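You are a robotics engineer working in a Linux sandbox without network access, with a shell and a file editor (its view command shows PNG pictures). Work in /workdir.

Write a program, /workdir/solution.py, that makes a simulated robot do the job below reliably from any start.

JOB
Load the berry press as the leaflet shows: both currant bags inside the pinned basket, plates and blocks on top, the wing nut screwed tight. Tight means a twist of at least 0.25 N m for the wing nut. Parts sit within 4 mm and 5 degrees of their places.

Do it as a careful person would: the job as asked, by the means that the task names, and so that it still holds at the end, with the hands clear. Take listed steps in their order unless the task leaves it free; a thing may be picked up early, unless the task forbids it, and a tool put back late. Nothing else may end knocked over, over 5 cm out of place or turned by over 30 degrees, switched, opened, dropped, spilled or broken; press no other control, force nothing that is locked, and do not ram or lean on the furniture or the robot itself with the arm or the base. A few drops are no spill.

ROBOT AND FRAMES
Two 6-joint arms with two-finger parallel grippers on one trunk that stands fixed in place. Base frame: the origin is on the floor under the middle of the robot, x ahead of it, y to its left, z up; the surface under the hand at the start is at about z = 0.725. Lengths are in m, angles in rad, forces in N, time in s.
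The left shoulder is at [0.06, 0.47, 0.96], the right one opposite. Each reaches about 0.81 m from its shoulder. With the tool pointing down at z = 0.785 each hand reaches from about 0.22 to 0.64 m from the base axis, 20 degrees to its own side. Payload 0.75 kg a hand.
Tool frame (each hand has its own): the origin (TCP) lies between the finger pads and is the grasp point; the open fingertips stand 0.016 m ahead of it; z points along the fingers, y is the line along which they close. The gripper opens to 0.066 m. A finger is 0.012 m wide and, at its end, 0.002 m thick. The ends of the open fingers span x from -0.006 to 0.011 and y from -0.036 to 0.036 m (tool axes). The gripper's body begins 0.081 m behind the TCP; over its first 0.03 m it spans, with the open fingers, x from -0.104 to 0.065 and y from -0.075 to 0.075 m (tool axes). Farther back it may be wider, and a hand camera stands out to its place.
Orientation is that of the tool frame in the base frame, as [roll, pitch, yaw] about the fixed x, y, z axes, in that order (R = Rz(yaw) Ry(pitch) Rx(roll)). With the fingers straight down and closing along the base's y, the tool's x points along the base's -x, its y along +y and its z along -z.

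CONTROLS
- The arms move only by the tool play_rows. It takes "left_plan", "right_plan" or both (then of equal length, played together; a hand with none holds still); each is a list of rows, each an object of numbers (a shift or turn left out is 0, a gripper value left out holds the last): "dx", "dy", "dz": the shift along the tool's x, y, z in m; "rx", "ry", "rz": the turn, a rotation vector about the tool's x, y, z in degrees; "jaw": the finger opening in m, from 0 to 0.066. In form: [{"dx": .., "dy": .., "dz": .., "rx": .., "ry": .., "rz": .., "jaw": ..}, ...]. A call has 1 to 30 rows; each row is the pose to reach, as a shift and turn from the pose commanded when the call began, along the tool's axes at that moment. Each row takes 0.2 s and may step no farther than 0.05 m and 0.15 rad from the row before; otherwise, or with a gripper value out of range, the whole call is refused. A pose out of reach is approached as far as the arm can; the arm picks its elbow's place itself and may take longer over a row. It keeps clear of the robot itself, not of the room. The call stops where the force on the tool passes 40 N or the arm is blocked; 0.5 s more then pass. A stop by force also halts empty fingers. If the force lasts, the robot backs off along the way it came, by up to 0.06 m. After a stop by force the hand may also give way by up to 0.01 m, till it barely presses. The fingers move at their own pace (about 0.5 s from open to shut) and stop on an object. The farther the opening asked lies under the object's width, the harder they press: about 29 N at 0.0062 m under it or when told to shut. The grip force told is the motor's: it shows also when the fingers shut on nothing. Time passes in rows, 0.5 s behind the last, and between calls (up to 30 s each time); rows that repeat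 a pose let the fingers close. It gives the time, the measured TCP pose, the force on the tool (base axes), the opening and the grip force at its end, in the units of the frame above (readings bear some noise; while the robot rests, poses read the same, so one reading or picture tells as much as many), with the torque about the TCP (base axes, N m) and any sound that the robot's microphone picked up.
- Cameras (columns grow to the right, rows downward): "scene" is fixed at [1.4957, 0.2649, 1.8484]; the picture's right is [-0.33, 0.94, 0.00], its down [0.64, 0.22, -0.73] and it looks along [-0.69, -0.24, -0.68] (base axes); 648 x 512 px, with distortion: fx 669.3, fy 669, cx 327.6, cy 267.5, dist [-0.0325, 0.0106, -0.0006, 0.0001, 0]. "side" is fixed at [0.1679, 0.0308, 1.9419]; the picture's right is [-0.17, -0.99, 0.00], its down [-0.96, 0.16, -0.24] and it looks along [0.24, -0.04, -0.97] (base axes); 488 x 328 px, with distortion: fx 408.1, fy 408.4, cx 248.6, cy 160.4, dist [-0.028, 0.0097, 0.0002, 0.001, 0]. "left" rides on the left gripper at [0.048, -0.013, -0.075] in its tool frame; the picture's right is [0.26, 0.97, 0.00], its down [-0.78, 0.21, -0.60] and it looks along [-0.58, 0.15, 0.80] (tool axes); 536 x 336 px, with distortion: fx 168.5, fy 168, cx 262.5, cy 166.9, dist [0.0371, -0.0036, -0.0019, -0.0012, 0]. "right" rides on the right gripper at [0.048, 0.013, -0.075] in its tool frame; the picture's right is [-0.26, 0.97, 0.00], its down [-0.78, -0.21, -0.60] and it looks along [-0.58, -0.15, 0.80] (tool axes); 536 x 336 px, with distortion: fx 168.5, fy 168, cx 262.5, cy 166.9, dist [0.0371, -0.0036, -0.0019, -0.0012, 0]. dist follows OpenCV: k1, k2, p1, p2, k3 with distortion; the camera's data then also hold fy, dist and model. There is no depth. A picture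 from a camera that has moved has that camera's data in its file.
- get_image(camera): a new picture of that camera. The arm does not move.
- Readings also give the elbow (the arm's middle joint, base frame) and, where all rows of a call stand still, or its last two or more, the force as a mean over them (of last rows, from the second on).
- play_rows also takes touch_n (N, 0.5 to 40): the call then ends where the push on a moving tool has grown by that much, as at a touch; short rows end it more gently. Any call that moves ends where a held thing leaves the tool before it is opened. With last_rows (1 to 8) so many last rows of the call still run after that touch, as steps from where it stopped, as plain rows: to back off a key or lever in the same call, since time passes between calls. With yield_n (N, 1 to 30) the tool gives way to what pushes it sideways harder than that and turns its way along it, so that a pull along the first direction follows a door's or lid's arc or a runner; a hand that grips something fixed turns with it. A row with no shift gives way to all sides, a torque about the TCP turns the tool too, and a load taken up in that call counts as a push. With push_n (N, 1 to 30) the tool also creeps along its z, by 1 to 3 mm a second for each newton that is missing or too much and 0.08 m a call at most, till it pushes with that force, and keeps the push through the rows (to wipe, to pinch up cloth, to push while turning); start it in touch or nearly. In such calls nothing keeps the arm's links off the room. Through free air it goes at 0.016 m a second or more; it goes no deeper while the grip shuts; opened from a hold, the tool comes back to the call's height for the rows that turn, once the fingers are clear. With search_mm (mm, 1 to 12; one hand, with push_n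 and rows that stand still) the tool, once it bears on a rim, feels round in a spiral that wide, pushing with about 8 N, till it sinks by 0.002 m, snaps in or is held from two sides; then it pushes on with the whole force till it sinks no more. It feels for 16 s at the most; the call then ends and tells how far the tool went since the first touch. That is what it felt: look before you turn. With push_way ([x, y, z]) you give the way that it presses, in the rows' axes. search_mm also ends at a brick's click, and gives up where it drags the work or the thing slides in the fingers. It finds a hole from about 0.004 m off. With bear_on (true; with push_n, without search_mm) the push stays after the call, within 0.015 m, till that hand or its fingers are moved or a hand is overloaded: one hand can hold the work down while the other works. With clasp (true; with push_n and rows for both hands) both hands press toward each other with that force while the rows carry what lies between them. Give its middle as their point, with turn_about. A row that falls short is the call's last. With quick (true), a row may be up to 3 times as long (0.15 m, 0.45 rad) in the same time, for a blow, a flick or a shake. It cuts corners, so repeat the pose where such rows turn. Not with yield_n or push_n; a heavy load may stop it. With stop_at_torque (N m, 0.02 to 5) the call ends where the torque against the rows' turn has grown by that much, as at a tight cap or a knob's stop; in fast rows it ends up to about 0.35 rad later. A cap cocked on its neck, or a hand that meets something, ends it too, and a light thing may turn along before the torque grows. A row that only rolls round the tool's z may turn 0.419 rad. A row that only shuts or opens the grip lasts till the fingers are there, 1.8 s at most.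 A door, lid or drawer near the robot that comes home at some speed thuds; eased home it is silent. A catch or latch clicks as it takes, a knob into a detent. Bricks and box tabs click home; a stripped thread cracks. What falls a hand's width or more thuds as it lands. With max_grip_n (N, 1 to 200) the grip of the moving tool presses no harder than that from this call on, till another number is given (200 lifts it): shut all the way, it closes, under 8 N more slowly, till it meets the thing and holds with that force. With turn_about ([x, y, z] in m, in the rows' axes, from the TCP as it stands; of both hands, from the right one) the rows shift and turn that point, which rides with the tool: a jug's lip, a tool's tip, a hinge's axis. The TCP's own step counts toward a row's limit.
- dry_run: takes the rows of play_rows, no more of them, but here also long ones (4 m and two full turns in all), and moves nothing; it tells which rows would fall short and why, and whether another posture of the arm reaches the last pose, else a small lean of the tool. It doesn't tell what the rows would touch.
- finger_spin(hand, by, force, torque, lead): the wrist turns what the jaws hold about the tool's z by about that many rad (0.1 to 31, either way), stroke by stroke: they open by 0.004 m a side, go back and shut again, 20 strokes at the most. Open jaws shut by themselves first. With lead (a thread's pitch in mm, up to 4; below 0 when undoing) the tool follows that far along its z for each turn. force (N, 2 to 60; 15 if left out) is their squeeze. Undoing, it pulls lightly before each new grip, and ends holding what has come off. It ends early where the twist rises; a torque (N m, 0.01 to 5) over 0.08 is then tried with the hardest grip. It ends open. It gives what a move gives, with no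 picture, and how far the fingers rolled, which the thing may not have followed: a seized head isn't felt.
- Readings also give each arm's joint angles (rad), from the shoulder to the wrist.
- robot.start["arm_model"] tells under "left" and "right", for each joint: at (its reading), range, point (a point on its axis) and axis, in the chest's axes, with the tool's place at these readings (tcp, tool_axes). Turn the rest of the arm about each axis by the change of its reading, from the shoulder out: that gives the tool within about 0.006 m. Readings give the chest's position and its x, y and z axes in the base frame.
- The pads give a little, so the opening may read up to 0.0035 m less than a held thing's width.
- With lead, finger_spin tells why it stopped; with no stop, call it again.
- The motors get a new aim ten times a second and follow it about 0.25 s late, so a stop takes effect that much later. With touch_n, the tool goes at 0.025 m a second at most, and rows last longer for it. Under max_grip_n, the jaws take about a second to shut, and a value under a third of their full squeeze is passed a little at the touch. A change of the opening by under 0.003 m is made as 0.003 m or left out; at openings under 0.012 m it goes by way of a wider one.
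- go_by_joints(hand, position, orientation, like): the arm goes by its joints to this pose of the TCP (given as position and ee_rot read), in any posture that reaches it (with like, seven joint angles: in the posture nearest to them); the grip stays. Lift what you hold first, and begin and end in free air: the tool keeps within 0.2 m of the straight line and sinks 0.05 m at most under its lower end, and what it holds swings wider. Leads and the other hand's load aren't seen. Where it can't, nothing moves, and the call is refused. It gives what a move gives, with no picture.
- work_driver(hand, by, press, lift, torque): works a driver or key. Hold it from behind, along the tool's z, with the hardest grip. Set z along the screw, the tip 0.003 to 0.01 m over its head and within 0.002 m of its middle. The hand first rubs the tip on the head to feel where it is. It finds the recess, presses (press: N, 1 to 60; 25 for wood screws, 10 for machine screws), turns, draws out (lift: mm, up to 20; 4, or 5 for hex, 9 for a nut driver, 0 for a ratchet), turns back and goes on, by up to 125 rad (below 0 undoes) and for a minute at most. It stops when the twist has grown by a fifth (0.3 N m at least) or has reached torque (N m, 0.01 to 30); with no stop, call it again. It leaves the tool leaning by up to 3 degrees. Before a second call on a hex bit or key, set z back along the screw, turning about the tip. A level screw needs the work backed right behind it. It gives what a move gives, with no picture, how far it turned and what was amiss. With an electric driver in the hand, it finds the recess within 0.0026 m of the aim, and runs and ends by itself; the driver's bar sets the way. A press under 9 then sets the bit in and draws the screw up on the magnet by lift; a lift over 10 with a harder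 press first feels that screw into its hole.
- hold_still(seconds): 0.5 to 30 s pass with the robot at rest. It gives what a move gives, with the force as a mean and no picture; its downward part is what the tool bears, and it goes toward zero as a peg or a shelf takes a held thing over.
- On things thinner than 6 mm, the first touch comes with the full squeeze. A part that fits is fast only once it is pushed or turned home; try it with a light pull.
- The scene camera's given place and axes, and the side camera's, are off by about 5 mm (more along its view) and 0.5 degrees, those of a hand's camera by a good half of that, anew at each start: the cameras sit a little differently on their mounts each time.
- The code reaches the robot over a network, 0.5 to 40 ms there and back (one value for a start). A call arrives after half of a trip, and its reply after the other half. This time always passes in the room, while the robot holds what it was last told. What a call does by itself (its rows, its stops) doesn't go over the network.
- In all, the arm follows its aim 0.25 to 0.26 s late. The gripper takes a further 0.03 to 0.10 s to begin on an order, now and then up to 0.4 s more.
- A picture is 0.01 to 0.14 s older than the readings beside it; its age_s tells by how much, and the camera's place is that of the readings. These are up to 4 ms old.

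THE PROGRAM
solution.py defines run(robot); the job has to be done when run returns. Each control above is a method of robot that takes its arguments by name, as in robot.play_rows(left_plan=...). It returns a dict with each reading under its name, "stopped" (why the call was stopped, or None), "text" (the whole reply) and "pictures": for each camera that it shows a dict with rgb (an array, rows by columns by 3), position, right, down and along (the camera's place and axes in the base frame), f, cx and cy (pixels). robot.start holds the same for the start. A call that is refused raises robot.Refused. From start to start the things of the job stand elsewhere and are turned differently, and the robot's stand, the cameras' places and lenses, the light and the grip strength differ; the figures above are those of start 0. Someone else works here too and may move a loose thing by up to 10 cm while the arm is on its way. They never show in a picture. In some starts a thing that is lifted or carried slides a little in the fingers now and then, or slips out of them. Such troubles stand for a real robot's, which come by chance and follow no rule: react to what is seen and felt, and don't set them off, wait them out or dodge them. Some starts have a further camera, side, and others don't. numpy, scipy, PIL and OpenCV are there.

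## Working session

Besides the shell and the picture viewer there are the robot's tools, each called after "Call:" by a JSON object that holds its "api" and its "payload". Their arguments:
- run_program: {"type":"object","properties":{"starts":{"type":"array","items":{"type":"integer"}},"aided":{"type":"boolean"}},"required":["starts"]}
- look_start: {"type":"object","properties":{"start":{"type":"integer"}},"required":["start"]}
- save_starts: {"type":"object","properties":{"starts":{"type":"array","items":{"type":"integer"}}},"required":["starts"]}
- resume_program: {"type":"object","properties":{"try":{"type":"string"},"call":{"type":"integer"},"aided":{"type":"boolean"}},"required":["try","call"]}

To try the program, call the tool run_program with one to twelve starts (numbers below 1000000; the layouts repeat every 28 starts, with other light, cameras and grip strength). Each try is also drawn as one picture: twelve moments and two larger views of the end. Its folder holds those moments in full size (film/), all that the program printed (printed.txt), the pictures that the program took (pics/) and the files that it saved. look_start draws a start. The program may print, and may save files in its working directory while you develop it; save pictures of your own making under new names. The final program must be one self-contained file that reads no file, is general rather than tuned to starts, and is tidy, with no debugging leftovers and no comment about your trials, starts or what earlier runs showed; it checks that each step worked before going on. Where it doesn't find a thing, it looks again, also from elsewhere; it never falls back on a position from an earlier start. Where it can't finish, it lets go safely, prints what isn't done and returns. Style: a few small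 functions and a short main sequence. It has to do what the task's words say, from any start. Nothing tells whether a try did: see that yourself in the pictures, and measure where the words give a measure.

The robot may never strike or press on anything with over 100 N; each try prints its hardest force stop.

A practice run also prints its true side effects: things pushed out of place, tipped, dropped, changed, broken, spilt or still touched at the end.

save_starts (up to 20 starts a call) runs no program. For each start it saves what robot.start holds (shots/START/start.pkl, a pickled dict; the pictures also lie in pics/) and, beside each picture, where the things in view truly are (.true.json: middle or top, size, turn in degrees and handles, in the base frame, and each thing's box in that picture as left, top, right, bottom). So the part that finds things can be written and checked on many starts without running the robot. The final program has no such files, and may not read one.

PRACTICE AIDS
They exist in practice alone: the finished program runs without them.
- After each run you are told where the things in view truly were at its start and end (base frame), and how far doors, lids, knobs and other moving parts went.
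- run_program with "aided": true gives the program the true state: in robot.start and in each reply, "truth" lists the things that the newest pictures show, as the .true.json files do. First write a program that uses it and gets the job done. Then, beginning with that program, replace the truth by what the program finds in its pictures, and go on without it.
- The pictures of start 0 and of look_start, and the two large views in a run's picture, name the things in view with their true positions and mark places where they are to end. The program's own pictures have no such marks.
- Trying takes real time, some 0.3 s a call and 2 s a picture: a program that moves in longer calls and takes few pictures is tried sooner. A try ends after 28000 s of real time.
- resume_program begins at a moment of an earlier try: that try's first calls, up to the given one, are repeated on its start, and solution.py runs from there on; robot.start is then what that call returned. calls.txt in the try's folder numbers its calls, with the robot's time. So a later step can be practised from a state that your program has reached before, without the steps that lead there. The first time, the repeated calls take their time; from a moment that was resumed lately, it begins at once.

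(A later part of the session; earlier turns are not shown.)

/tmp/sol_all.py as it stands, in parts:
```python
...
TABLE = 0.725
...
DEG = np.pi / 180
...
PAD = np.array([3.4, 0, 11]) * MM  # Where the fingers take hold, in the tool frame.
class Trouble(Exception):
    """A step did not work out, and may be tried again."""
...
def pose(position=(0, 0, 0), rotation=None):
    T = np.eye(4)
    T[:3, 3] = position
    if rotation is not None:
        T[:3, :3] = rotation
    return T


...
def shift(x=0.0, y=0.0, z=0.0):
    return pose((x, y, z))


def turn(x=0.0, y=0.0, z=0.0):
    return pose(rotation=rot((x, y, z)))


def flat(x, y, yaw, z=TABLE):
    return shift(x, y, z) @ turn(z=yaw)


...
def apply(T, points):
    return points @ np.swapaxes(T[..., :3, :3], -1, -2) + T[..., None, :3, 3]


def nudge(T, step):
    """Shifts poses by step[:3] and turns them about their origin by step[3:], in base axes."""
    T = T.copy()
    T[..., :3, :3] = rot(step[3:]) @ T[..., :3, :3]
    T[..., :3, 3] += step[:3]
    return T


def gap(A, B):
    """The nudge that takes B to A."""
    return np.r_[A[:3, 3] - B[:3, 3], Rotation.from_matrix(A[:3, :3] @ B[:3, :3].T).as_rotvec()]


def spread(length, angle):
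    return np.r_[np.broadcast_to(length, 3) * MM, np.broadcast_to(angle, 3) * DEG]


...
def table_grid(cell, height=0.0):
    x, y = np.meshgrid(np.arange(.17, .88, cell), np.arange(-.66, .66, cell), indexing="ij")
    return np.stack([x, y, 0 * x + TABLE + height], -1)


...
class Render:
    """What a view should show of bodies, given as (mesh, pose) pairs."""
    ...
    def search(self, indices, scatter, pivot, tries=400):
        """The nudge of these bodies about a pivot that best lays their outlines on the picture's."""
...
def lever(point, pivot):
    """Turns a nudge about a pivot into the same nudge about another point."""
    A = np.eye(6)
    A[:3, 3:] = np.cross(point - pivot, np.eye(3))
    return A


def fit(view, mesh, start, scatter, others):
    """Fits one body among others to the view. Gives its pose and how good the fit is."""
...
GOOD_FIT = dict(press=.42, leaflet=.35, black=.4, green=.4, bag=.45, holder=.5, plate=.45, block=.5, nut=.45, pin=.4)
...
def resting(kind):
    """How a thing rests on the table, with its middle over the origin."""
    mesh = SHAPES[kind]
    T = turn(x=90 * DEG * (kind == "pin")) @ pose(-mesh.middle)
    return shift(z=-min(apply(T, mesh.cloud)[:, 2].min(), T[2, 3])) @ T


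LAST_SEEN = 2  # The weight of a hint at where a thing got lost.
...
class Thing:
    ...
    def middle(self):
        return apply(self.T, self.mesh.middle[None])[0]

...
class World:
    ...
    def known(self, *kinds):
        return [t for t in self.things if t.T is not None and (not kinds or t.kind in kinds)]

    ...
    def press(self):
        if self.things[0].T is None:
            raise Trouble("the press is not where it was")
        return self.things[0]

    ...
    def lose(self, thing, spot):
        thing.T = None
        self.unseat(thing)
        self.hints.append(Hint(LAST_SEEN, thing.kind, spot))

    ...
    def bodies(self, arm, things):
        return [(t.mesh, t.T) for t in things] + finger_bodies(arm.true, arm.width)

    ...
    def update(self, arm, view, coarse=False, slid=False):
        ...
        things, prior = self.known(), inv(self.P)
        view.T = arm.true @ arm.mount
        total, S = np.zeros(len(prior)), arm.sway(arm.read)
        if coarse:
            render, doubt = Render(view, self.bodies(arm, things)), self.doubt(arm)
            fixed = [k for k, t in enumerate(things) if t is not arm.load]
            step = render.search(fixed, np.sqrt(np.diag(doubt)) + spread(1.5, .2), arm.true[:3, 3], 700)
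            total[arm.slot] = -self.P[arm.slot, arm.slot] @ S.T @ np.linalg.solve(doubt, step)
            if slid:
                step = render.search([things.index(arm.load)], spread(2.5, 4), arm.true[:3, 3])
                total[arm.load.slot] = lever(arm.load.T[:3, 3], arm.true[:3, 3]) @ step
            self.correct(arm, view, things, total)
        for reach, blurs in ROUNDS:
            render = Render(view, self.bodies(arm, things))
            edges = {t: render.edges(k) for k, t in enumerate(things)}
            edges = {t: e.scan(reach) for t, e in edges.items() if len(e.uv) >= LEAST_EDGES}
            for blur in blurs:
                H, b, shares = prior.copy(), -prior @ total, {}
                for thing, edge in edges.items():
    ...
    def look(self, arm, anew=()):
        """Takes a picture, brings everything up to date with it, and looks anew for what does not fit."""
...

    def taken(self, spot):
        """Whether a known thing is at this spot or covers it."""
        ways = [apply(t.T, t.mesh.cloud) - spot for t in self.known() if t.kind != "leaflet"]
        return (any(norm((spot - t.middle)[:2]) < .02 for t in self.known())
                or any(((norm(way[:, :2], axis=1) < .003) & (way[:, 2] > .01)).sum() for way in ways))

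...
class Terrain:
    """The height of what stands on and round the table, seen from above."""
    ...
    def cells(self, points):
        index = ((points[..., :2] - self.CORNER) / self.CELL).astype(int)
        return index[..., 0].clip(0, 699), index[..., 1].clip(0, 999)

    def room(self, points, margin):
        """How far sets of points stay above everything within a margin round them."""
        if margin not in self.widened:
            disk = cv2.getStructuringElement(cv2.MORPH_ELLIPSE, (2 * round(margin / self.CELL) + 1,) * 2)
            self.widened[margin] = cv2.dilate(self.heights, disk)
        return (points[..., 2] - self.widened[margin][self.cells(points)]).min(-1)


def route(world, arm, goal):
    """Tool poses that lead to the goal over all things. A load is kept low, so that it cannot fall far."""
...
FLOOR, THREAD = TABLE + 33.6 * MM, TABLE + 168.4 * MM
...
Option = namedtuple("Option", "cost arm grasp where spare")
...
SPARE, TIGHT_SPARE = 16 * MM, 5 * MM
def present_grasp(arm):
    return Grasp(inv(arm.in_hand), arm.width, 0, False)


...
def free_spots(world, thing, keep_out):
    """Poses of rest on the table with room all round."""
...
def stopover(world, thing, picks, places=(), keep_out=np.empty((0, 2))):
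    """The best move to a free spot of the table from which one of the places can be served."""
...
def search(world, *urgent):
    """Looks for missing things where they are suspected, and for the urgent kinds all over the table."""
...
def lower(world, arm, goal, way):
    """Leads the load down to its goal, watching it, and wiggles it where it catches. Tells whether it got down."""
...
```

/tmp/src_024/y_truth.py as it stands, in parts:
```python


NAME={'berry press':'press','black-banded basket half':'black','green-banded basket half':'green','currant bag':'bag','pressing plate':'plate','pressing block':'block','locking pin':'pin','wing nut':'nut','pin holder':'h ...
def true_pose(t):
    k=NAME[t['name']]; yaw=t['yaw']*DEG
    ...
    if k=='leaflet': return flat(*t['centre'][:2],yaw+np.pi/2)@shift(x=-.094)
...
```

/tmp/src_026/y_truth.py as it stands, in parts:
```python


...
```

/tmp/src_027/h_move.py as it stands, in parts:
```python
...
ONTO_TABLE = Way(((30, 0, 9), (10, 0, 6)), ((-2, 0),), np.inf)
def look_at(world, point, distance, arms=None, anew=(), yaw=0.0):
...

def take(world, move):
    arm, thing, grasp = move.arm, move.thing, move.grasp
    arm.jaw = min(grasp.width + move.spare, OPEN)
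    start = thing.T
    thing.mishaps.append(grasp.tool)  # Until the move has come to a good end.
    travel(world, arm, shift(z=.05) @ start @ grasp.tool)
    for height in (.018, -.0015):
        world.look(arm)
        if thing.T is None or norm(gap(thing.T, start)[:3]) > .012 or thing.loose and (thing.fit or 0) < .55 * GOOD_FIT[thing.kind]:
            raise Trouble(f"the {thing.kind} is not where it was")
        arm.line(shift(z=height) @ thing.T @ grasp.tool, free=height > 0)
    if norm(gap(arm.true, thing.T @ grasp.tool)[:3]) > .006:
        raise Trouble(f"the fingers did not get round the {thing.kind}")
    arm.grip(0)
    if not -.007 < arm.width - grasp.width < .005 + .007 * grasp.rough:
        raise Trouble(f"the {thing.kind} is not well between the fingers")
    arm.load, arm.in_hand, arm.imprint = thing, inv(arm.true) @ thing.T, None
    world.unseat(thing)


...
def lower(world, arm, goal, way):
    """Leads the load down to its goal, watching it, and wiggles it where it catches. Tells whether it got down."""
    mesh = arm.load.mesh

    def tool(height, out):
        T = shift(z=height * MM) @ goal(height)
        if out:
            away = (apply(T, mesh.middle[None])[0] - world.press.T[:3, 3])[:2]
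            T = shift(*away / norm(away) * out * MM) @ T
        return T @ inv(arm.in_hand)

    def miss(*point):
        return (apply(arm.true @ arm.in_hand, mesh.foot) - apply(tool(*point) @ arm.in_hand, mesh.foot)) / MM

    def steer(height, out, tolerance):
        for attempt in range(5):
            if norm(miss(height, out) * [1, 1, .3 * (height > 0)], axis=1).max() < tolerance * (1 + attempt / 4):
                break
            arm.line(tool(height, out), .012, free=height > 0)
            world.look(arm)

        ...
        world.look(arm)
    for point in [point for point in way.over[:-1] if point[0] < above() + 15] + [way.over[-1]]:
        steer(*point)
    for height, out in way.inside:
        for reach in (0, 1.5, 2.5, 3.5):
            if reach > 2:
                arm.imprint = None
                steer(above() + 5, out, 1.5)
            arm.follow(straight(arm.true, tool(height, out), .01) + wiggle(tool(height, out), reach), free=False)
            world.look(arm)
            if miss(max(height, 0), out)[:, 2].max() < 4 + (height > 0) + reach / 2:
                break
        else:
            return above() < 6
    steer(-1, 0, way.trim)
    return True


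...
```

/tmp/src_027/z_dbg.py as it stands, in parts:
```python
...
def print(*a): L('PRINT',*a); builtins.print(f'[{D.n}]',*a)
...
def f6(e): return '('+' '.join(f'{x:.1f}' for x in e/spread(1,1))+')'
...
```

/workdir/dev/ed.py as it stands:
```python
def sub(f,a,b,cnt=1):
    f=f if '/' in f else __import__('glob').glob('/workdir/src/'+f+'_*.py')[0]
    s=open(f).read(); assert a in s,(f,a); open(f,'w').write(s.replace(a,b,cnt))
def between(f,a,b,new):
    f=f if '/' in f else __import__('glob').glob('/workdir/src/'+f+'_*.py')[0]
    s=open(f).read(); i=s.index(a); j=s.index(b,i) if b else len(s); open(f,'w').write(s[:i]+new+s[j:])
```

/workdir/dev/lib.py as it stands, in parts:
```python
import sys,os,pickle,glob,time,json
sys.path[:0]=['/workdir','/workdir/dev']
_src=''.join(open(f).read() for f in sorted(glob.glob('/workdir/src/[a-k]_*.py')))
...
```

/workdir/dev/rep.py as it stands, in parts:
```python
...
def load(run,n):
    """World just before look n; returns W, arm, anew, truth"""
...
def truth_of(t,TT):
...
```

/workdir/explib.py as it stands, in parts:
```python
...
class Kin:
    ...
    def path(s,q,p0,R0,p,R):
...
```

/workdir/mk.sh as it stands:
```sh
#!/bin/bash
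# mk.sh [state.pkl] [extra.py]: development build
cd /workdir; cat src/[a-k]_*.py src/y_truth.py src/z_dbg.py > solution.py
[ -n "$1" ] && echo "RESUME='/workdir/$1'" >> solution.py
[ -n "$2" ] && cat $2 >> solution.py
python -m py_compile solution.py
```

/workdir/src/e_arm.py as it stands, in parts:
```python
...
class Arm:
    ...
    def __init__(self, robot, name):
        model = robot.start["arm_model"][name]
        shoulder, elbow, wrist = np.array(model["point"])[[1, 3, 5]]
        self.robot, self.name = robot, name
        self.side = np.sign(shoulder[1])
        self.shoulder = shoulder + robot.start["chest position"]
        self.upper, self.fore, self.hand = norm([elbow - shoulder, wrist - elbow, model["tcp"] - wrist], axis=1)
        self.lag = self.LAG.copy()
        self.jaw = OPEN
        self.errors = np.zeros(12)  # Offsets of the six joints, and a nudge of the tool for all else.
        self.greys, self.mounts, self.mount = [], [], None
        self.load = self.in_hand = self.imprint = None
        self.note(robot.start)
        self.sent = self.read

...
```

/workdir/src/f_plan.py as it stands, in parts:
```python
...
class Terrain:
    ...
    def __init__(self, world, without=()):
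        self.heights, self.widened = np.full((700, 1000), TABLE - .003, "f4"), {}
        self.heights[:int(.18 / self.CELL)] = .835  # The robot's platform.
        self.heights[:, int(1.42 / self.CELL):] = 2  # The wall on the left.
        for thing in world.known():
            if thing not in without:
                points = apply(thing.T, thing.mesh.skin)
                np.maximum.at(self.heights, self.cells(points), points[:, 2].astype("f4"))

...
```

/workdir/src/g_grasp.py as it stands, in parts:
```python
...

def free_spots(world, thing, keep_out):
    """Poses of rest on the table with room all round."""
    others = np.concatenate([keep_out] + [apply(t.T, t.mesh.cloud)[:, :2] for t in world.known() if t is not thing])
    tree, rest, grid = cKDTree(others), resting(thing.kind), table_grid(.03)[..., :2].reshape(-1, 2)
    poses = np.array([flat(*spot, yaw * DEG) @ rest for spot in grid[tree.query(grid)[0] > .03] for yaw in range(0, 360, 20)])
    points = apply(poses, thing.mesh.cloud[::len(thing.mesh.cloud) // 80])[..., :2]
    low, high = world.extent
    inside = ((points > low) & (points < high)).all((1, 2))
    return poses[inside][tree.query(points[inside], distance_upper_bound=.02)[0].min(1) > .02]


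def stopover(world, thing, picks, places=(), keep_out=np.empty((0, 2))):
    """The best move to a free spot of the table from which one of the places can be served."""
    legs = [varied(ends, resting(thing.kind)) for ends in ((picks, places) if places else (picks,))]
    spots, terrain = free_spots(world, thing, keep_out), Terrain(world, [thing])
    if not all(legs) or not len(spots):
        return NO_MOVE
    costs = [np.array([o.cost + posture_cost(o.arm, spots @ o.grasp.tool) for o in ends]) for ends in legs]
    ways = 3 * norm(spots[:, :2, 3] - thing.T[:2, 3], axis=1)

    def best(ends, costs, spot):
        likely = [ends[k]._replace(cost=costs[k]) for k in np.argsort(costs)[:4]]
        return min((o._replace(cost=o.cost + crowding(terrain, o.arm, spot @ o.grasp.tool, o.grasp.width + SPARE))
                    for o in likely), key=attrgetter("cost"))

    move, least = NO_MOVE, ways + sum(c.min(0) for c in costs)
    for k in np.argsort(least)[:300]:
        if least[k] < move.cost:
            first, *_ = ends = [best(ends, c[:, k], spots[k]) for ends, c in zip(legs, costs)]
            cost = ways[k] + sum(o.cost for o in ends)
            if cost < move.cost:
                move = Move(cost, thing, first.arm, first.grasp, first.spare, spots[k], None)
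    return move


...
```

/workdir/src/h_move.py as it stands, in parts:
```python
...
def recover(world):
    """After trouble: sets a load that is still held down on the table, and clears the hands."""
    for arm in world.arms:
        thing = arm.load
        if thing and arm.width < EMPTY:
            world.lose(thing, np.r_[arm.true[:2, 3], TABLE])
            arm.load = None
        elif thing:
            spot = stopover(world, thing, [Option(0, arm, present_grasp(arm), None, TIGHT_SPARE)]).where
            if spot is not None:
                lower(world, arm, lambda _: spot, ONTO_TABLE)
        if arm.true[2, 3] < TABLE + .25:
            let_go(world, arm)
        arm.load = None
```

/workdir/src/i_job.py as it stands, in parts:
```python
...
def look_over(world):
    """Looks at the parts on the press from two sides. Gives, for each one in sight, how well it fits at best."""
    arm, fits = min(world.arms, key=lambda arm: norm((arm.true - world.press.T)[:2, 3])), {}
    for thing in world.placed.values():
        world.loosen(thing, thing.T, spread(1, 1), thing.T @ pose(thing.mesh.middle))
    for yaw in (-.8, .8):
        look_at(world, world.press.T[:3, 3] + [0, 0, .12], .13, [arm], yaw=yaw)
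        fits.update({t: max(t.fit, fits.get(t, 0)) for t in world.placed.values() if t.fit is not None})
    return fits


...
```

```bash
cd /workdir; cat > /tmp/e1.py <<'E'
import sys; sys.path.insert(0,'/workdir/dev')
from ed import *
sub('d','''        if slid:
            render = Render(view, self.bodies(arm, [load]))
''','''        if slid and not small:
            self.refit(arm, view, load, arm.true @ pose(PAD), (0, 1, 0), spread(3, 3))
            arm.in_hand = inv(arm.true) @ load.T
        if slid:
            render = Render(view, self.bodies(arm, [load]))
''')
sub('d','''    def taken(self, spot):''','''    def refit(self, arm, view, thing, frame, axis, scatter):
        """Searches round a thing that may have turned far about an axis of a frame. Takes a clearly better fit."""
        others, pivot = self.bodies(arm, [t for t in self.known() if t is not thing]), frame[:3, 3]
        first, best = thing.T, max(1.3 * (thing.fit or 0), .5 * GOOD_FIT[thing.kind])
        for angle in np.arange(-28, 29, 7) * DEG:
            T = frame @ turn(*angle * np.array(axis)) @ inv(frame) @ first
            step = Render(view, [(thing.mesh, T)] + others).search([0], scatter, pivot, 300)
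            T, score = fit(view, thing.mesh, nudge(T, lever(T[:3, 3], pivot) @ step), spread(2, 2.5), others)
            score *= np.exp(-.35 * norm(gap(T, first)[3:]))
            if score > best:
                thing.T, thing.fit, best = T, score, score

    def taken(self, spot):''')
E
python /tmp/e1.py; cat dev/lib.py | head -20; cat py; cat > dev/t_over.py <<'E'
import glob,re,numpy as np
from collections import defaultdict
P=defaultdict(list)
for run in sorted(glob.glob('runs/02[1-7]_*')):
    L=open(run+'/log.txt').read().split('\n')
    for i,l in enumerate(L):
        if l.startswith('>> correction') and i+3<len(L) and L[i+3].startswith('   seat'):
            kind=L[i+3].split()[1]
            for x in L[i+1:i+3]:
                f=[float(v) for v in re.findall(kind[:3]+r':([\d.]+)',x)]
                if f: P[kind].append((min(f),run[-3:],x[:3].strip()))
for k in P: print(k,len(P[k]),np.percentile([p[0] for p in P[k]],[2,10,50]),sorted(P[k])[:12])
E
python dev/t_over.py
```

```text
import sys,os,pickle,glob,time,json
sys.path[:0]=['/workdir','/workdir/dev']
_src=''.join(open(f).read() for f in sorted(glob.glob('/workdir/src/[a-k]_*.py')))
open('/tmp/sol_all.py','w').write(_src)
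exec(compile(_src,'/tmp/sol_all.py','exec'))
exec(open('/workdir/src/y_truth.py').read())
from mont import mont
np.set_printoptions(suppress=True,precision=2,linewidth=170)
def layout(s):
    import tr
    TT=[(k,T) for k,T,_ in true_things(tr.truth(s%28))]; P=dict(TT)['press']
    if 'leaflet' not in dict(TT): TT.append(('leaflet',flat(P[0,3]+.17,P[1,3]+(.05 if s%28==3 else -.02),0)))
    return TT
def draw_top(TT,label='',extra=(),sc=380):
    im=np.full((int(.66*sc),int(1.26*sc),3),255,'u1'); px=lambda p:(int(.63*sc-p[1]*sc),int(.66*sc-(p[0]-.15)*sc))
    for k,T in TT:
        c=np.array(COLOURS[MATERIALS[SHAPES[k].material[0]]] if k not in('black','green') else COLOURS[k])[::-1]*130
        for p in apply(T,SHAPES[k].cloud[::2]): cv2.circle(im,px(p),0,c.tolist(),-1)
    for a in(1,-1): cv2.circle(im,px((.06,.47*a)),int(.58*sc),(255,150,0),1)
    for p in extra: cv2.circle(im,px(p),int(.1*sc),(0,0,255),1)
#!/bin/bash
cd /workdir; OMP_NUM_THREADS=1 PYTHONPATH=/workdir/dev:$PYTHONPATH timeout 570 python "$@"
bag 268 [0.0834 0.297  0.47  ] [(0.07, '168', '125'), (0.07, '168', '154'), (0.07, '168', '155'), (0.07, '168', '162'), (0.08, '168', '124'), (0.08, '168', '163'), (0.09, '168', '158'), (0.09, '168', '159'), (0.09, '168', '166'), (0.09, '168', '167'), (0.19, '173', '68'), (0.23, '173', '57')]
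black 93 [0.3484 0.37   0.5   ] [(0.33, '150', '68'), (0.34, '150', '86'), (0.35, '147', '84'), (0.35, '154', '107'), (0.36, '138', '82'), (0.36, '147', '78'), (0.36, '155', '65'), (0.36, '156', '126'), (0.36, '165', '75'), (0.37, '137', '72'), (0.37, '151', '84'), (0.37, '166', '134')]
green 148 [0.25 0.3  0.45] [(0.23, '166', '148'), (0.25, '154', '121'), (0.25, '154', '130'), (0.25, '178', '93'), (0.26, '156', '142'), (0.26, '165', '89'), (0.27, '156', '152'), (0.28, '132', '96'), (0.28, '137', '86'), (0.28, '164', '90'), (0.29, '150', '100'), (0.29, '153', '77')]
pin 252 [0.19  0.411 0.57 ] [(0.0, '137', '120'), (0.15, '139', '131'), (0.16, '155', '100'), (0.17, '155', '125'), (0.18, '151', '127'), (0.19, '151', '142'), (0.19, '155', '110'), (0.19, '167', '167'), (0.21, '151', '117'), (0.22, '151', '116'), (0.23, '167', '152'), (0.25, '151', '126')]
plate 196 [0.359 0.39  0.47 ] [(0.31, '173', '156'), (0.32, '173', '160'), (0.35, '134', '163'), (0.35, '154', '187'), (0.36, '154', '201'), (0.36, '155', '141'), (0.36, '155', '151'), (0.36, '155', '166'), (0.36, '179', '169'), (0.36, '179', '182'), (0.37, '140', '182'), (0.37, '146', '218')]
block 198 [0.22  0.267 0.4  ] [(0.19, '169', '211'), (0.21, '158', '212'), (0.21, '169', '210'), (0.22, '139', '224'), (0.22, '154', '226'), (0.22, '167', '223'), (0.23, '136', '185'), (0.23, '154', '212'), (0.24, '134', '201'), (0.24, '134', '202'), (0.24, '136', '198'), (0.24, '140', '208')]
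nut 82 [0.49 0.52 0.56] [(0.47, '154', '238'), (0.49, '156', '267'), (0.49, '156', '268'), (0.5, '138', '206'), (0.5, '154', '237'), (0.51, '136', '209'), (0.51, '171', '190'), (0.52, '133', '199'), (0.52, '140', '219'), (0.52, '142', '232'), (0.52, '143', '173'), (0.52, '151', '209')]
```

```bash
cd /workdir; cat > dev/t_refit.py <<'E'
from rep import *
import sys
def rel(W,t,TT):
    P=[T for k,T,_ in TT if k=='press'][0]; T,tt=truth_of(t,TT)
    return f6(gap(inv(W.press.T)@t.T,inv(P)@T))
for run,n in [('027_start168',124),('027_start168',125),('027_start168',154),('027_start168',155),('027_start168',158),('027_start168',166),('027_start173',68),('027_start173',57)]:
    W,arm,anew,TT=load(run,n); v=W.look(arm)
    for key,t in W.placed.items():
        a=(round(t.fit or 0,2),rel(W,t,TT)); t0=time.time()
        W.refit(arm,v,t,t.T@pose(t.mesh.middle),(0,0,1),spread((8,8,1),(1,1,3)))
        print(run[-3:],n,key,*a,'->',round(t.fit or 0,2),rel(W,t,TT),f'{time.time()-t0:.1f}s')
for run,n in [('027_start168',85),('027_start178',68),('022_start125',68),('027_start169',185),('023_start143',47),('023_start134',155),('021_start119',71)]:
    W,arm,anew,TT=load(run,n); t0=time.time(); v=W.look(arm); t=arm.load
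    T,tt=truth_of(t,TT); print(run[-3:],n,t.kind,round(t.fit,2),f6(gap(t.T,T)),tt.get('tilt'),f'{time.time()-t0:.1f}s')
E
./py dev/t_refit.py
```

```text
168 124 ('bag', 0) 0.16 (1.3 11.8 0.3 0.6 -1.0 166.8) -> 0.47 (0.3 2.7 -2.6 2.6 0.6 -1.1) 0.9s
168 124 ('bag', 1) 0.08 (0.1 10.8 -0.7 0.4 1.0 -14.1) -> 0.48 (0.2 0.1 -0.9 0.4 -0.3 -0.5) 0.9s
168 125 ('bag', 0) 0.23 (-13.4 3.1 0.3 0.9 0.5 3.7) -> 0.51 (1.1 3.1 -2.9 2.1 -0.7 -0.2) 0.9s
168 125 ('bag', 1) 0.07 (0.0 11.1 -0.7 0.4 1.0 -13.9) -> 0.44 (-2.2 1.8 -0.1 1.9 1.2 0.3) 0.9s
168 154 ('bag', 0) 0.07 (2.7 12.3 0.7 -0.1 -0.3 164.3) -> 0.07 (2.7 12.3 0.7 -0.1 -0.3 164.3) 0.8s
168 154 ('bag', 1) 0.1 (0.7 12.1 0.1 0.9 1.3 -14.9) -> 0.49 (0.3 1.3 -0.0 1.5 -0.4 -0.7) 0.9s
168 155 ('bag', 0) 0.08 (1.8 13.8 1.2 0.2 -0.4 164.5) -> 0.35 (-0.2 -8.3 -3.8 4.3 2.9 -0.5) 0.8s
168 155 ('bag', 1) 0.07 (0.6 12.5 0.1 0.9 1.3 -15.0) -> 0.44 (-1.6 2.0 -1.0 2.1 0.4 -0.1) 0.9s
168 158 ('bag', 0) 0.09 (2.0 13.4 1.1 0.1 -0.3 164.2) -> 0.3 (1.5 -5.4 -6.0 7.3 2.7 2.4) 0.8s
168 158 ('bag', 1) 0.09 (1.2 12.9 -0.3 0.9 1.3 -15.5) -> 0.44 (-1.6 2.5 0.0 2.3 1.7 0.4) 0.8s
168 166 ('bag', 0) 0.1 (5.5 7.1 1.4 -0.8 -0.9 172.6) -> 0.33 (2.5 -8.4 -4.4 5.4 2.2 -0.3) 0.9s
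168 166 ('bag', 1) 0.15 (4.3 4.5 -2.6 -0.1 1.6 -6.6) -> 0.42 (-1.3 1.6 -0.8 1.8 2.2 0.7) 0.9s
173 68 ('bag', 1) 0.28 (-0.9 0.5 -1.2 0.5 1.9 -0.0) -> 0.28 (-0.9 0.5 -1.2 0.5 1.9 -0.0) 0.7s
173 68 ('bag', 0) 0.42 (-1.1 3.2 -0.9 0.9 0.4 178.5) -> 0.42 (-1.1 3.2 -0.9 0.9 0.4 178.5) 0.6s
173 57 ('bag', 1) 0.27 (0.7 1.7 -1.1 1.0 -0.5 -0.4) -> 0.27 (0.7 1.7 -1.1 1.0 -0.5 -0.4) 0.6s
168 85 black 0.36 (-3.1 -2.9 -0.2 0.5 1.3 -0.6) 1 1.1s
178 68 black 0.33 (-0.5 1.4 1.4 1.3 2.3 0.4) 4 1.1s
125 68 black 0.12 (0.2 6.8 14.0 2.6 -1.0 -1.6) 1 1.7s
169 185 block 0.32 (2.2 2.0 16.9 5.3 37.9 4.9) 53 1.4s
143 47 bag 0.55 (1.8 4.3 -1.2 -0.9 1.5 0.9) 2 1.1s
134 155 plate 0.18 (1.7 4.7 -0.2 -2.9 -0.5 1.1) 0 1.9s
119 71 green 0.37 (-1.5 0.4 -0.4 0.6 -0.2 -0.2) 2 2.0s
```

```bash
cd /workdir; cat > /tmp/e2.py <<'E'
import sys; sys.path.insert(0,'/workdir/dev')
from ed import *
sub('i','''        look_at(world, world.press.T[:3, 3] + [0, 0, .12], .13, [arm], yaw=yaw)
        fits.update''','''        view = look_at(world, world.press.T[:3, 3] + [0, 0, .12], .13, [arm], yaw=yaw)
        for bag in world.known("bag") if view and ("green", 1) not in world.placed else ():
            if not bag.loose and bag.fit is not None and bag.fit < .5 * GOOD_FIT["bag"]:  # A half may have shoved it.
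                world.refit(arm, view, bag, bag.T @ pose(bag.mesh.middle), (0, 0, 1), spread((8, 8, 1), (1, 1, 3)))
        fits.update''')
sub('f','''        self.heights[:, int(1.42 / self.CELL):] = 2  # The wall on the left.
''','''        for hint in world.hints:
            if hint[:2] == (LAST_SEEN, "press"):  # Its spindle may stand anywhere round there.
                cv2.circle(self.heights, np.array(self.cells(hint.spot))[::-1].tolist(), int(.2 / self.CELL), THREAD, -1)
        self.heights[:, int(1.42 / self.CELL):] = 2  # The wall on the left.
''')
sub('h','''    mesh = arm.load.mesh

''','''    load, mesh, press = arm.load, arm.load.mesh, world.things[0]

''')
sub('h','''away = (apply(T, mesh.middle[None])[0] - world.press.T[:3, 3])[:2]''','''away = (apply(T, mesh.middle[None])[0] - press.T[:3, 3])[:2]''')
sub('h','''    def steer(height, out, tolerance):''','''    def watch():
        world.look(arm)
        if way is not ONTO_TABLE and norm(gap(arm.in_hand, held)[3:]) > 10 * DEG:
            raise Trouble(f"the {load.kind} has turned between the fingers")

    def steer(height, out, tolerance):''')
sub('h','''free=height > 0)
            world.look(arm)

    def above():''','''free=height > 0)
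            watch()

    def above():''')
sub('h','''        world.look(arm)
    for point in [point''','''        world.look(arm)
        if way is not ONTO_TABLE:
            confirm(world, world.press)
    held = arm.in_hand
    for point in [point''')
sub('h','''free=False)
            world.look(arm)
            if miss(max''','''free=False)
            watch()
            if miss(max''')
sub('h','''def take(world, move):''','''def confirm(world, thing):
    """Makes sure that the last picture showed a loose thing where it was thought to be."""
    if thing.T is not None and thing.loose and (thing.fit or 0) < .55 * GOOD_FIT[thing.kind]:
        world.lose(thing, thing.middle)
    if thing.T is None:
        raise Trouble(f"the {thing.kind} is not where it was")


def take(world, move):''')
E
python /tmp/e2.py; sed -n '/^def inspect/,/^def gauge_pin/p' src/h_move.py; grep -h "PRINT" runs/02[4-7]_*/log.txt | sed -E 's/: stopped in row.*//' | sort | uniq -c | sort -rn
```

```text
def inspect(world, thing):
    """Looks at a thing from near by, and makes sure of its pose."""
    look_at(world, thing.middle, .11 + thing.mesh.radius, anew=[thing])
    if thing.T is None:
        raise Trouble(f"the {thing.kind} is not where it was")


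def confirm(world, thing):
    """Makes sure that the last picture showed a loose thing where it was thought to be."""
    if thing.T is not None and thing.loose and (thing.fit or 0) < .55 * GOOD_FIT[thing.kind]:
        world.lose(thing, thing.middle)
    if thing.T is None:
        raise Trouble(f"the {thing.kind} is not where it was")


def take(world, move):
    arm, thing, grasp = move.arm, move.thing, move.grasp
    arm.jaw = min(grasp.width + move.spare, OPEN)
    start = thing.T
    thing.mishaps.append(grasp.tool)  # Until the move has come to a good end.
    travel(world, arm, shift(z=.05) @ start @ grasp.tool)
    for height in (.018, -.0015):
        world.look(arm)
        if thing.T is None or norm(gap(thing.T, start)[:3]) > .012 or thing.loose and (thing.fit or 0) < .55 * GOOD_FIT[thing.kind]:
            raise Trouble(f"the {thing.kind} is not where it was")
        arm.line(shift(z=height) @ thing.T @ grasp.tool, free=height > 0)
    if norm(gap(arm.true, thing.T @ grasp.tool)[:3]) > .006:
        raise Trouble(f"the fingers did not get round the {thing.kind}")
    arm.grip(0)
    if not -.007 < arm.width - grasp.width < .005 + .007 * grasp.rough:
        raise Trouble(f"the {thing.kind} is not well between the fingers")
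    arm.load, arm.in_hand, arm.imprint = thing, inv(arm.true) @ thing.T, None
    world.unseat(thing)


def gauge_pin(world, arm, goal):
     30 PRINT Trying again: the left arm was stopped
     11 PRINT Trying again: the right arm was stopped
      9 PRINT The bag sits badly and is taken again.
      7 PRINT Trying again: no way to bring the block to its place
      5 PRINT Trying again: the fingers did not get round the bag
      4 PRINT Trying again: the press is not where it was
      4 PRINT Trying again: the pin is not where it was
      3 PRINT Trying again: the black is not where it was
      2 PRINT Trying again: the fingers did not get round the pin
      2 PRINT Trying again: the bag is not where it was
      1 PRINT Trying again: the plate is not where it was
      1 PRINT Trying again: the pin is not in its place
      1 PRINT Trying again: the left arm was stopped: it strayed
      1 PRINT Trying again: the green does not go down into its place
      1 PRINT Trying again: the fingers did not get round the black
      1 PRINT Trying again: the block is not where it was
      1 PRINT Trying again: the block does not go down into its place
      1 PRINT Trying again: the black does not go down into its place
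      1 PRINT Trying again: the bag does not go down into its place
      1 PRINT Not done: the left arm was stopped
      1 PRINT Not done: the green is not to be found. Still to go in: green, pin, pin, plate, plate, block, block, nut. Nut tight: False.
      1 PRINT Not done: the block is not to be found. Still to go in: block, block, nut. Nut tight: False.
      1 PRINT Not done: the black is not to be found. Still to go in: black, green, pin, pin, plate, plate, block, block, nut. Nut tight: False.
      1 PRINT Not done: the bag is not to be found. Still to go in: bag, black, green, pin, pin, plate, plate, block, block, nut. Nut tight: False.
      1 PRINT Not done: the bag is not to be found. Still to go in: bag, bag, black, green, pin, pin, plate, plate, block, block, nut. Nut tight: False.
      1 PRINT Not done: no way to bring the block to its place. Still to go in: block, nut. Nut tight: False.
```

```bash
cd /workdir; cat > /tmp/e3.py <<'E'
import sys; sys.path.insert(0,'/workdir/dev')
from ed import *
between('h','def inspect(world, thing):','def take(world, move):','''def confirm(world, thing):
    """Makes sure that the last picture showed a loose thing where it was thought to be."""
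    if thing.T is not None and thing.loose and (thing.fit or 0) < .55 * GOOD_FIT[thing.kind]:
        world.lose(thing, thing.middle)
    if thing.T is None:
        raise Trouble(f"the {thing.kind} is not where it was")


def inspect(world, thing):
    """Looks at a thing from near by, and makes sure of its pose."""
    look_at(world, thing.middle, .11 + thing.mesh.radius, anew=[thing])
    confirm(world, thing)


''')
sub('h','''    for height in (.018, -.0015):
        world.look(arm)
        if thing.T is None or norm(gap(thing.T, start)[:3]) > .012 or thing.loose and (thing.fit or 0) < .55 * GOOD_FIT[thing.kind]:
            raise Trouble(f"the {thing.kind} is not where it was")
''','''    for height in (.018, -.0015 * (thing.kind != "pin")):  # Round a lying pin, the fingers just clear the table.
        world.look(arm)
        confirm(world, thing)
        if norm(gap(thing.T, start)[:3]) > .012:
            raise Trouble(f"the {thing.kind} has shifted")
''')
sub('h','load, mesh, press = arm.load, arm.load.mesh, world.things[0]','load, mesh = arm.load, arm.load.mesh')
sub('h','- press.T[:3, 3])[:2]','- world.press.T[:3, 3])[:2]')
E
python /tmp/e3.py; sed -n '/^def lower/,/^def let_go/p' src/h_move.py; cat > dev/t_lost.py <<'E'
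from rep import *
W,arm,anew,TT=load('027_start175',29); v=W.look(arm)
try: confirm(W,W.press)
except Trouble as e: print(e)
print(W.hints[-1]); t0=time.time()
thing=arm.load
m=stopover(W,thing,[Option(0,arm,present_grasp(arm),None,TIGHT_SPARE)]); print(m.where[:3,3],time.time()-t0,[T[:2,3] for k,T,_ in TT if k=='press'])
P=route(W,arm,shift(z=.03)@m.where@inv(arm.in_hand))
print(np.array([(p@arm.in_hand)[:3,3]-[0,0,TABLE] for p in P[::3]])*1000)
E
./py dev/t_lost.py
```

```text
def lower(world, arm, goal, way):
    """Leads the load down to its goal, watching it, and wiggles it where it catches. Tells whether it got down."""
    load, mesh = arm.load, arm.load.mesh

    def tool(height, out):
        T = shift(z=height * MM) @ goal(height)
        if out:
            away = (apply(T, mesh.middle[None])[0] - world.press.T[:3, 3])[:2]
            T = shift(*away / norm(away) * out * MM) @ T
        return T @ inv(arm.in_hand)

    def miss(*point):
        return (apply(arm.true @ arm.in_hand, mesh.foot) - apply(tool(*point) @ arm.in_hand, mesh.foot)) / MM

    def watch():
        world.look(arm)
        if way is not ONTO_TABLE and norm(gap(arm.in_hand, held)[3:]) > 10 * DEG:
            raise Trouble(f"the {load.kind} has turned between the fingers")

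    def steer(height, out, tolerance):
        for attempt in range(5):
            if norm(miss(height, out) * [1, 1, .3 * (height > 0)], axis=1).max() < tolerance * (1 + attempt / 4):
                break
            arm.line(tool(height, out), .012, free=height > 0)
            watch()

    def above():
        return miss(0, 0)[:, 2].mean()

    if norm(miss(0, 0)[:, :2], axis=1).max() > 20:
        travel(world, arm, tool(*way.over[0][:2]))
        world.look(arm)
        if way is not ONTO_TABLE:
            confirm(world, world.press)
    held = arm.in_hand
    for point in [point for point in way.over[:-1] if point[0] < above() + 15] + [way.over[-1]]:
        steer(*point)
    for height, out in way.inside:
        for reach in (0, 1.5, 2.5, 3.5):
            if reach > 2:
                arm.imprint = None
                steer(above() + 5, out, 1.5)
            arm.follow(straight(arm.true, tool(height, out), .01) + wiggle(tool(height, out), reach), free=False)
            watch()
            if miss(max(height, 0), out)[:, 2].max() < 4 + (height > 0) + reach / 2:
                break
        else:
            return above() < 6
    steer(-1, 0, way.trim)
    return True


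def let_go(world, arm):
the press is not where it was
Hint(weight=2, kind='press', spot=array([0.4 , 0.01, 0.76]))Traceback (most recent call last):
  File "/workdir/dev/t_lost.py", line 7, in <module>
    m=stopover(W,thing,[Option(0,arm,present_grasp(arm),None,TIGHT_SPARE)]); print(m.where[:3,3],time.time()-t0,[T[:2,3] for k,T,_ in TT if k=='press'])
                                                                                   ~~~~~~~^^^^^^
TypeError: 'NoneType' object is not subscriptable
```

```bash
cd /workdir; cat > /tmp/e4.py <<'E'
import sys; sys.path.insert(0,'/workdir/dev')
from ed import *
sub('g','''def free_spots(world, thing, keep_out):''','''def free_spots(world, thing, terrain, keep_out):''')
sub('g','''    tree, rest, grid = cKDTree(others), resting(thing.kind), table_grid(.03)[..., :2].reshape(-1, 2)
    poses = np.array([flat(*spot, yaw * DEG) @ rest for spot in grid[tree.query(grid)[0] > .03] for yaw in range(0, 360, 20)])
''','''    tree, rest, grid = cKDTree(others), resting(thing.kind), table_grid(.03).reshape(-1, 3)
    grid = grid[terrain.room(grid[:, None], .03) > 0]
    poses = np.array([flat(x, y, yaw * DEG) @ rest for x, y, _ in grid for yaw in range(0, 360, 20)])
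''')
sub('g','''    spots, terrain = free_spots(world, thing, keep_out), Terrain(world, [thing])
''','''    terrain = Terrain(world, [thing])
    spots = free_spots(world, thing, terrain, keep_out)
''')
sub('h','''            if spot is not None:
                lower(world, arm, lambda _: spot, ONTO_TABLE)
''','''            lower(world, arm, lambda _: arm.source if spot is None else spot, ONTO_TABLE)
''')
sub('h','arm.load, arm.in_hand, arm.imprint = thing, inv(arm.true) @ thing.T, None','arm.load, arm.source, arm.in_hand, arm.imprint = thing, thing.T, inv(arm.true) @ thing.T, None')
sub('e','self.load = self.in_hand = self.imprint = None','self.load = self.source = self.in_hand = self.imprint = None')
E
python /tmp/e4.py; ./py dev/t_lost.py; cat dev/t_seq.py | head -40
```

```text
the press is not where it was
Hint(weight=2, kind='press', spot=array([0.4 , 0.01, 0.76]))
[ 0.54 -0.21  0.72] 0.6554291248321533 [array([ 0.41, -0.07])]
[[ 411.46   23.09  130.35]
 [ 411.46   23.09  186.61]
 [ 400.78    0.05  207.2 ]
 [ 405.56   -3.21  207.11]
 [ 415.72  -10.15  206.85]
 [ 430.42  -20.43  206.67]
 [ 448.32  -33.57  206.78]
 [ 467.73  -48.97  207.25]
 [ 486.77  -66.    207.88]
 [ 503.7   -84.06  208.25]
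 [ 517.27 -102.65  208.03]
 [ 526.98 -121.4   207.09]
 [ 533.11 -139.97  205.4 ]
 [ 536.52 -157.96  203.01]
 [ 537.99 -174.91  200.72]
 [ 538.35 -190.04  198.79]
 [ 538.17 -202.37  197.46]
 [ 538.65 -210.56  194.43]
 [ 539.24 -214.25  191.3 ]
 [ 539.28 -214.5   175.71]
 [ 539.28 -214.5   110.55]
 [ 539.28 -214.5    45.38]]
from t_plan import *
def go(s):
    W=make(s); rng=np.random.default_rng(s); out=[]; press=W.things[0]; t0=time.time()
    for _ in range(6):
        spot=best_spot(W)
        there=norm(spot-press.T[:2,3])<.02
        bl,sw=in_the_way(W,spot); bl=([] if there else bl)+hemmed_in(W,spot); sw=np.r_[sw, spot + 1.3 * (sw[-len(sw) // 6:] - spot)]
        if there and not bl: break
        if bl:
            m=stopover(W,bl[0],options(W,bl[0],[bl[0].T],True),keep_out=sw); out.append(f'aside-{bl[0].kind}:{m.cost:.1f}')
            if m.thing is None: break
            m.thing.T=m.where
        else: out.append(f'drag{(spot-press.T[:2,3])*100//1}->{spot}'); press.T=shift(*spot-press.T[:2,3]+rng.normal(size=2)*.007)@press.T@turn(z=rng.normal()*.3)
    for kind in SIDES:
        for _ in SIDES[kind]:
            for k in range(4):
                free=seats(kind,[s for s in SIDES[kind] if (kind,s) not in W.placed])
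                m=min((plan(W,t,free) for t in W.known(kind) if t not in W.placed.values()),key=lambda m:m.cost)
                if m.thing is None:
                    t=[t for t in W.known(kind) if t not in W.placed.values()][0]; out.append(f'FAIL-{kind}@{t.middle[:2]}'); t.T=seat_pose(W,free[0]); W.placed[kind,free[0].side]=t; break
                out.append(f"{kind[:3] if m.seat else kind[:3].upper()}{m.arm.name[0]}{m.cost:.1f}"); m.thing.T=m.where
                if m.seat: W.placed[kind,m.seat.side]=m.thing; break
            else: out.append('LOOP'); print(s,*out,flush=True); return
    print(s,*out,f'{time.time()-t0:.0f}s',flush=True)
if __name__=='__main__':
  for s in sys.argv[1:]: go(int(s))
```

```bash
cd /workdir; timeout 300 ./py dev/t_seq.py 0 5 13 | cut -c1-250; ./mk.sh && cp -r src /tmp/src_028
```

```text
0 aside-green:0.1 aside-bag:0.5 drag[-14.   8.]->[ 0.43 -0.02] bagr1.4 bagr1.6 blal1.4 grel0.3 PINl2.8 pinl1.3 PINl3.2 pinl1.6 plar0.6 PLAr3.7 plar0.6 blor0.7 blor0.8 nutl0.3 23s
5 aside-block:0.6 drag[-7.  4.]->[ 0.39 -0.06] bagr1.4 bagr1.7 blal1.6 grel0.1 pinl1.5 pinl2.3 plar0.6 plar0.9 blor0.7 blor0.7 nutl0.4 20s
13 drag[-7.  3.]->[0.39 0.  ] bagr1.4 bagr1.7 blal0.2 grel0.1 pinl2.1 PINl3.9 pinl1.7 plar0.7 plar0.7 blor0.7 blor0.8 nutl0.2 16s
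```

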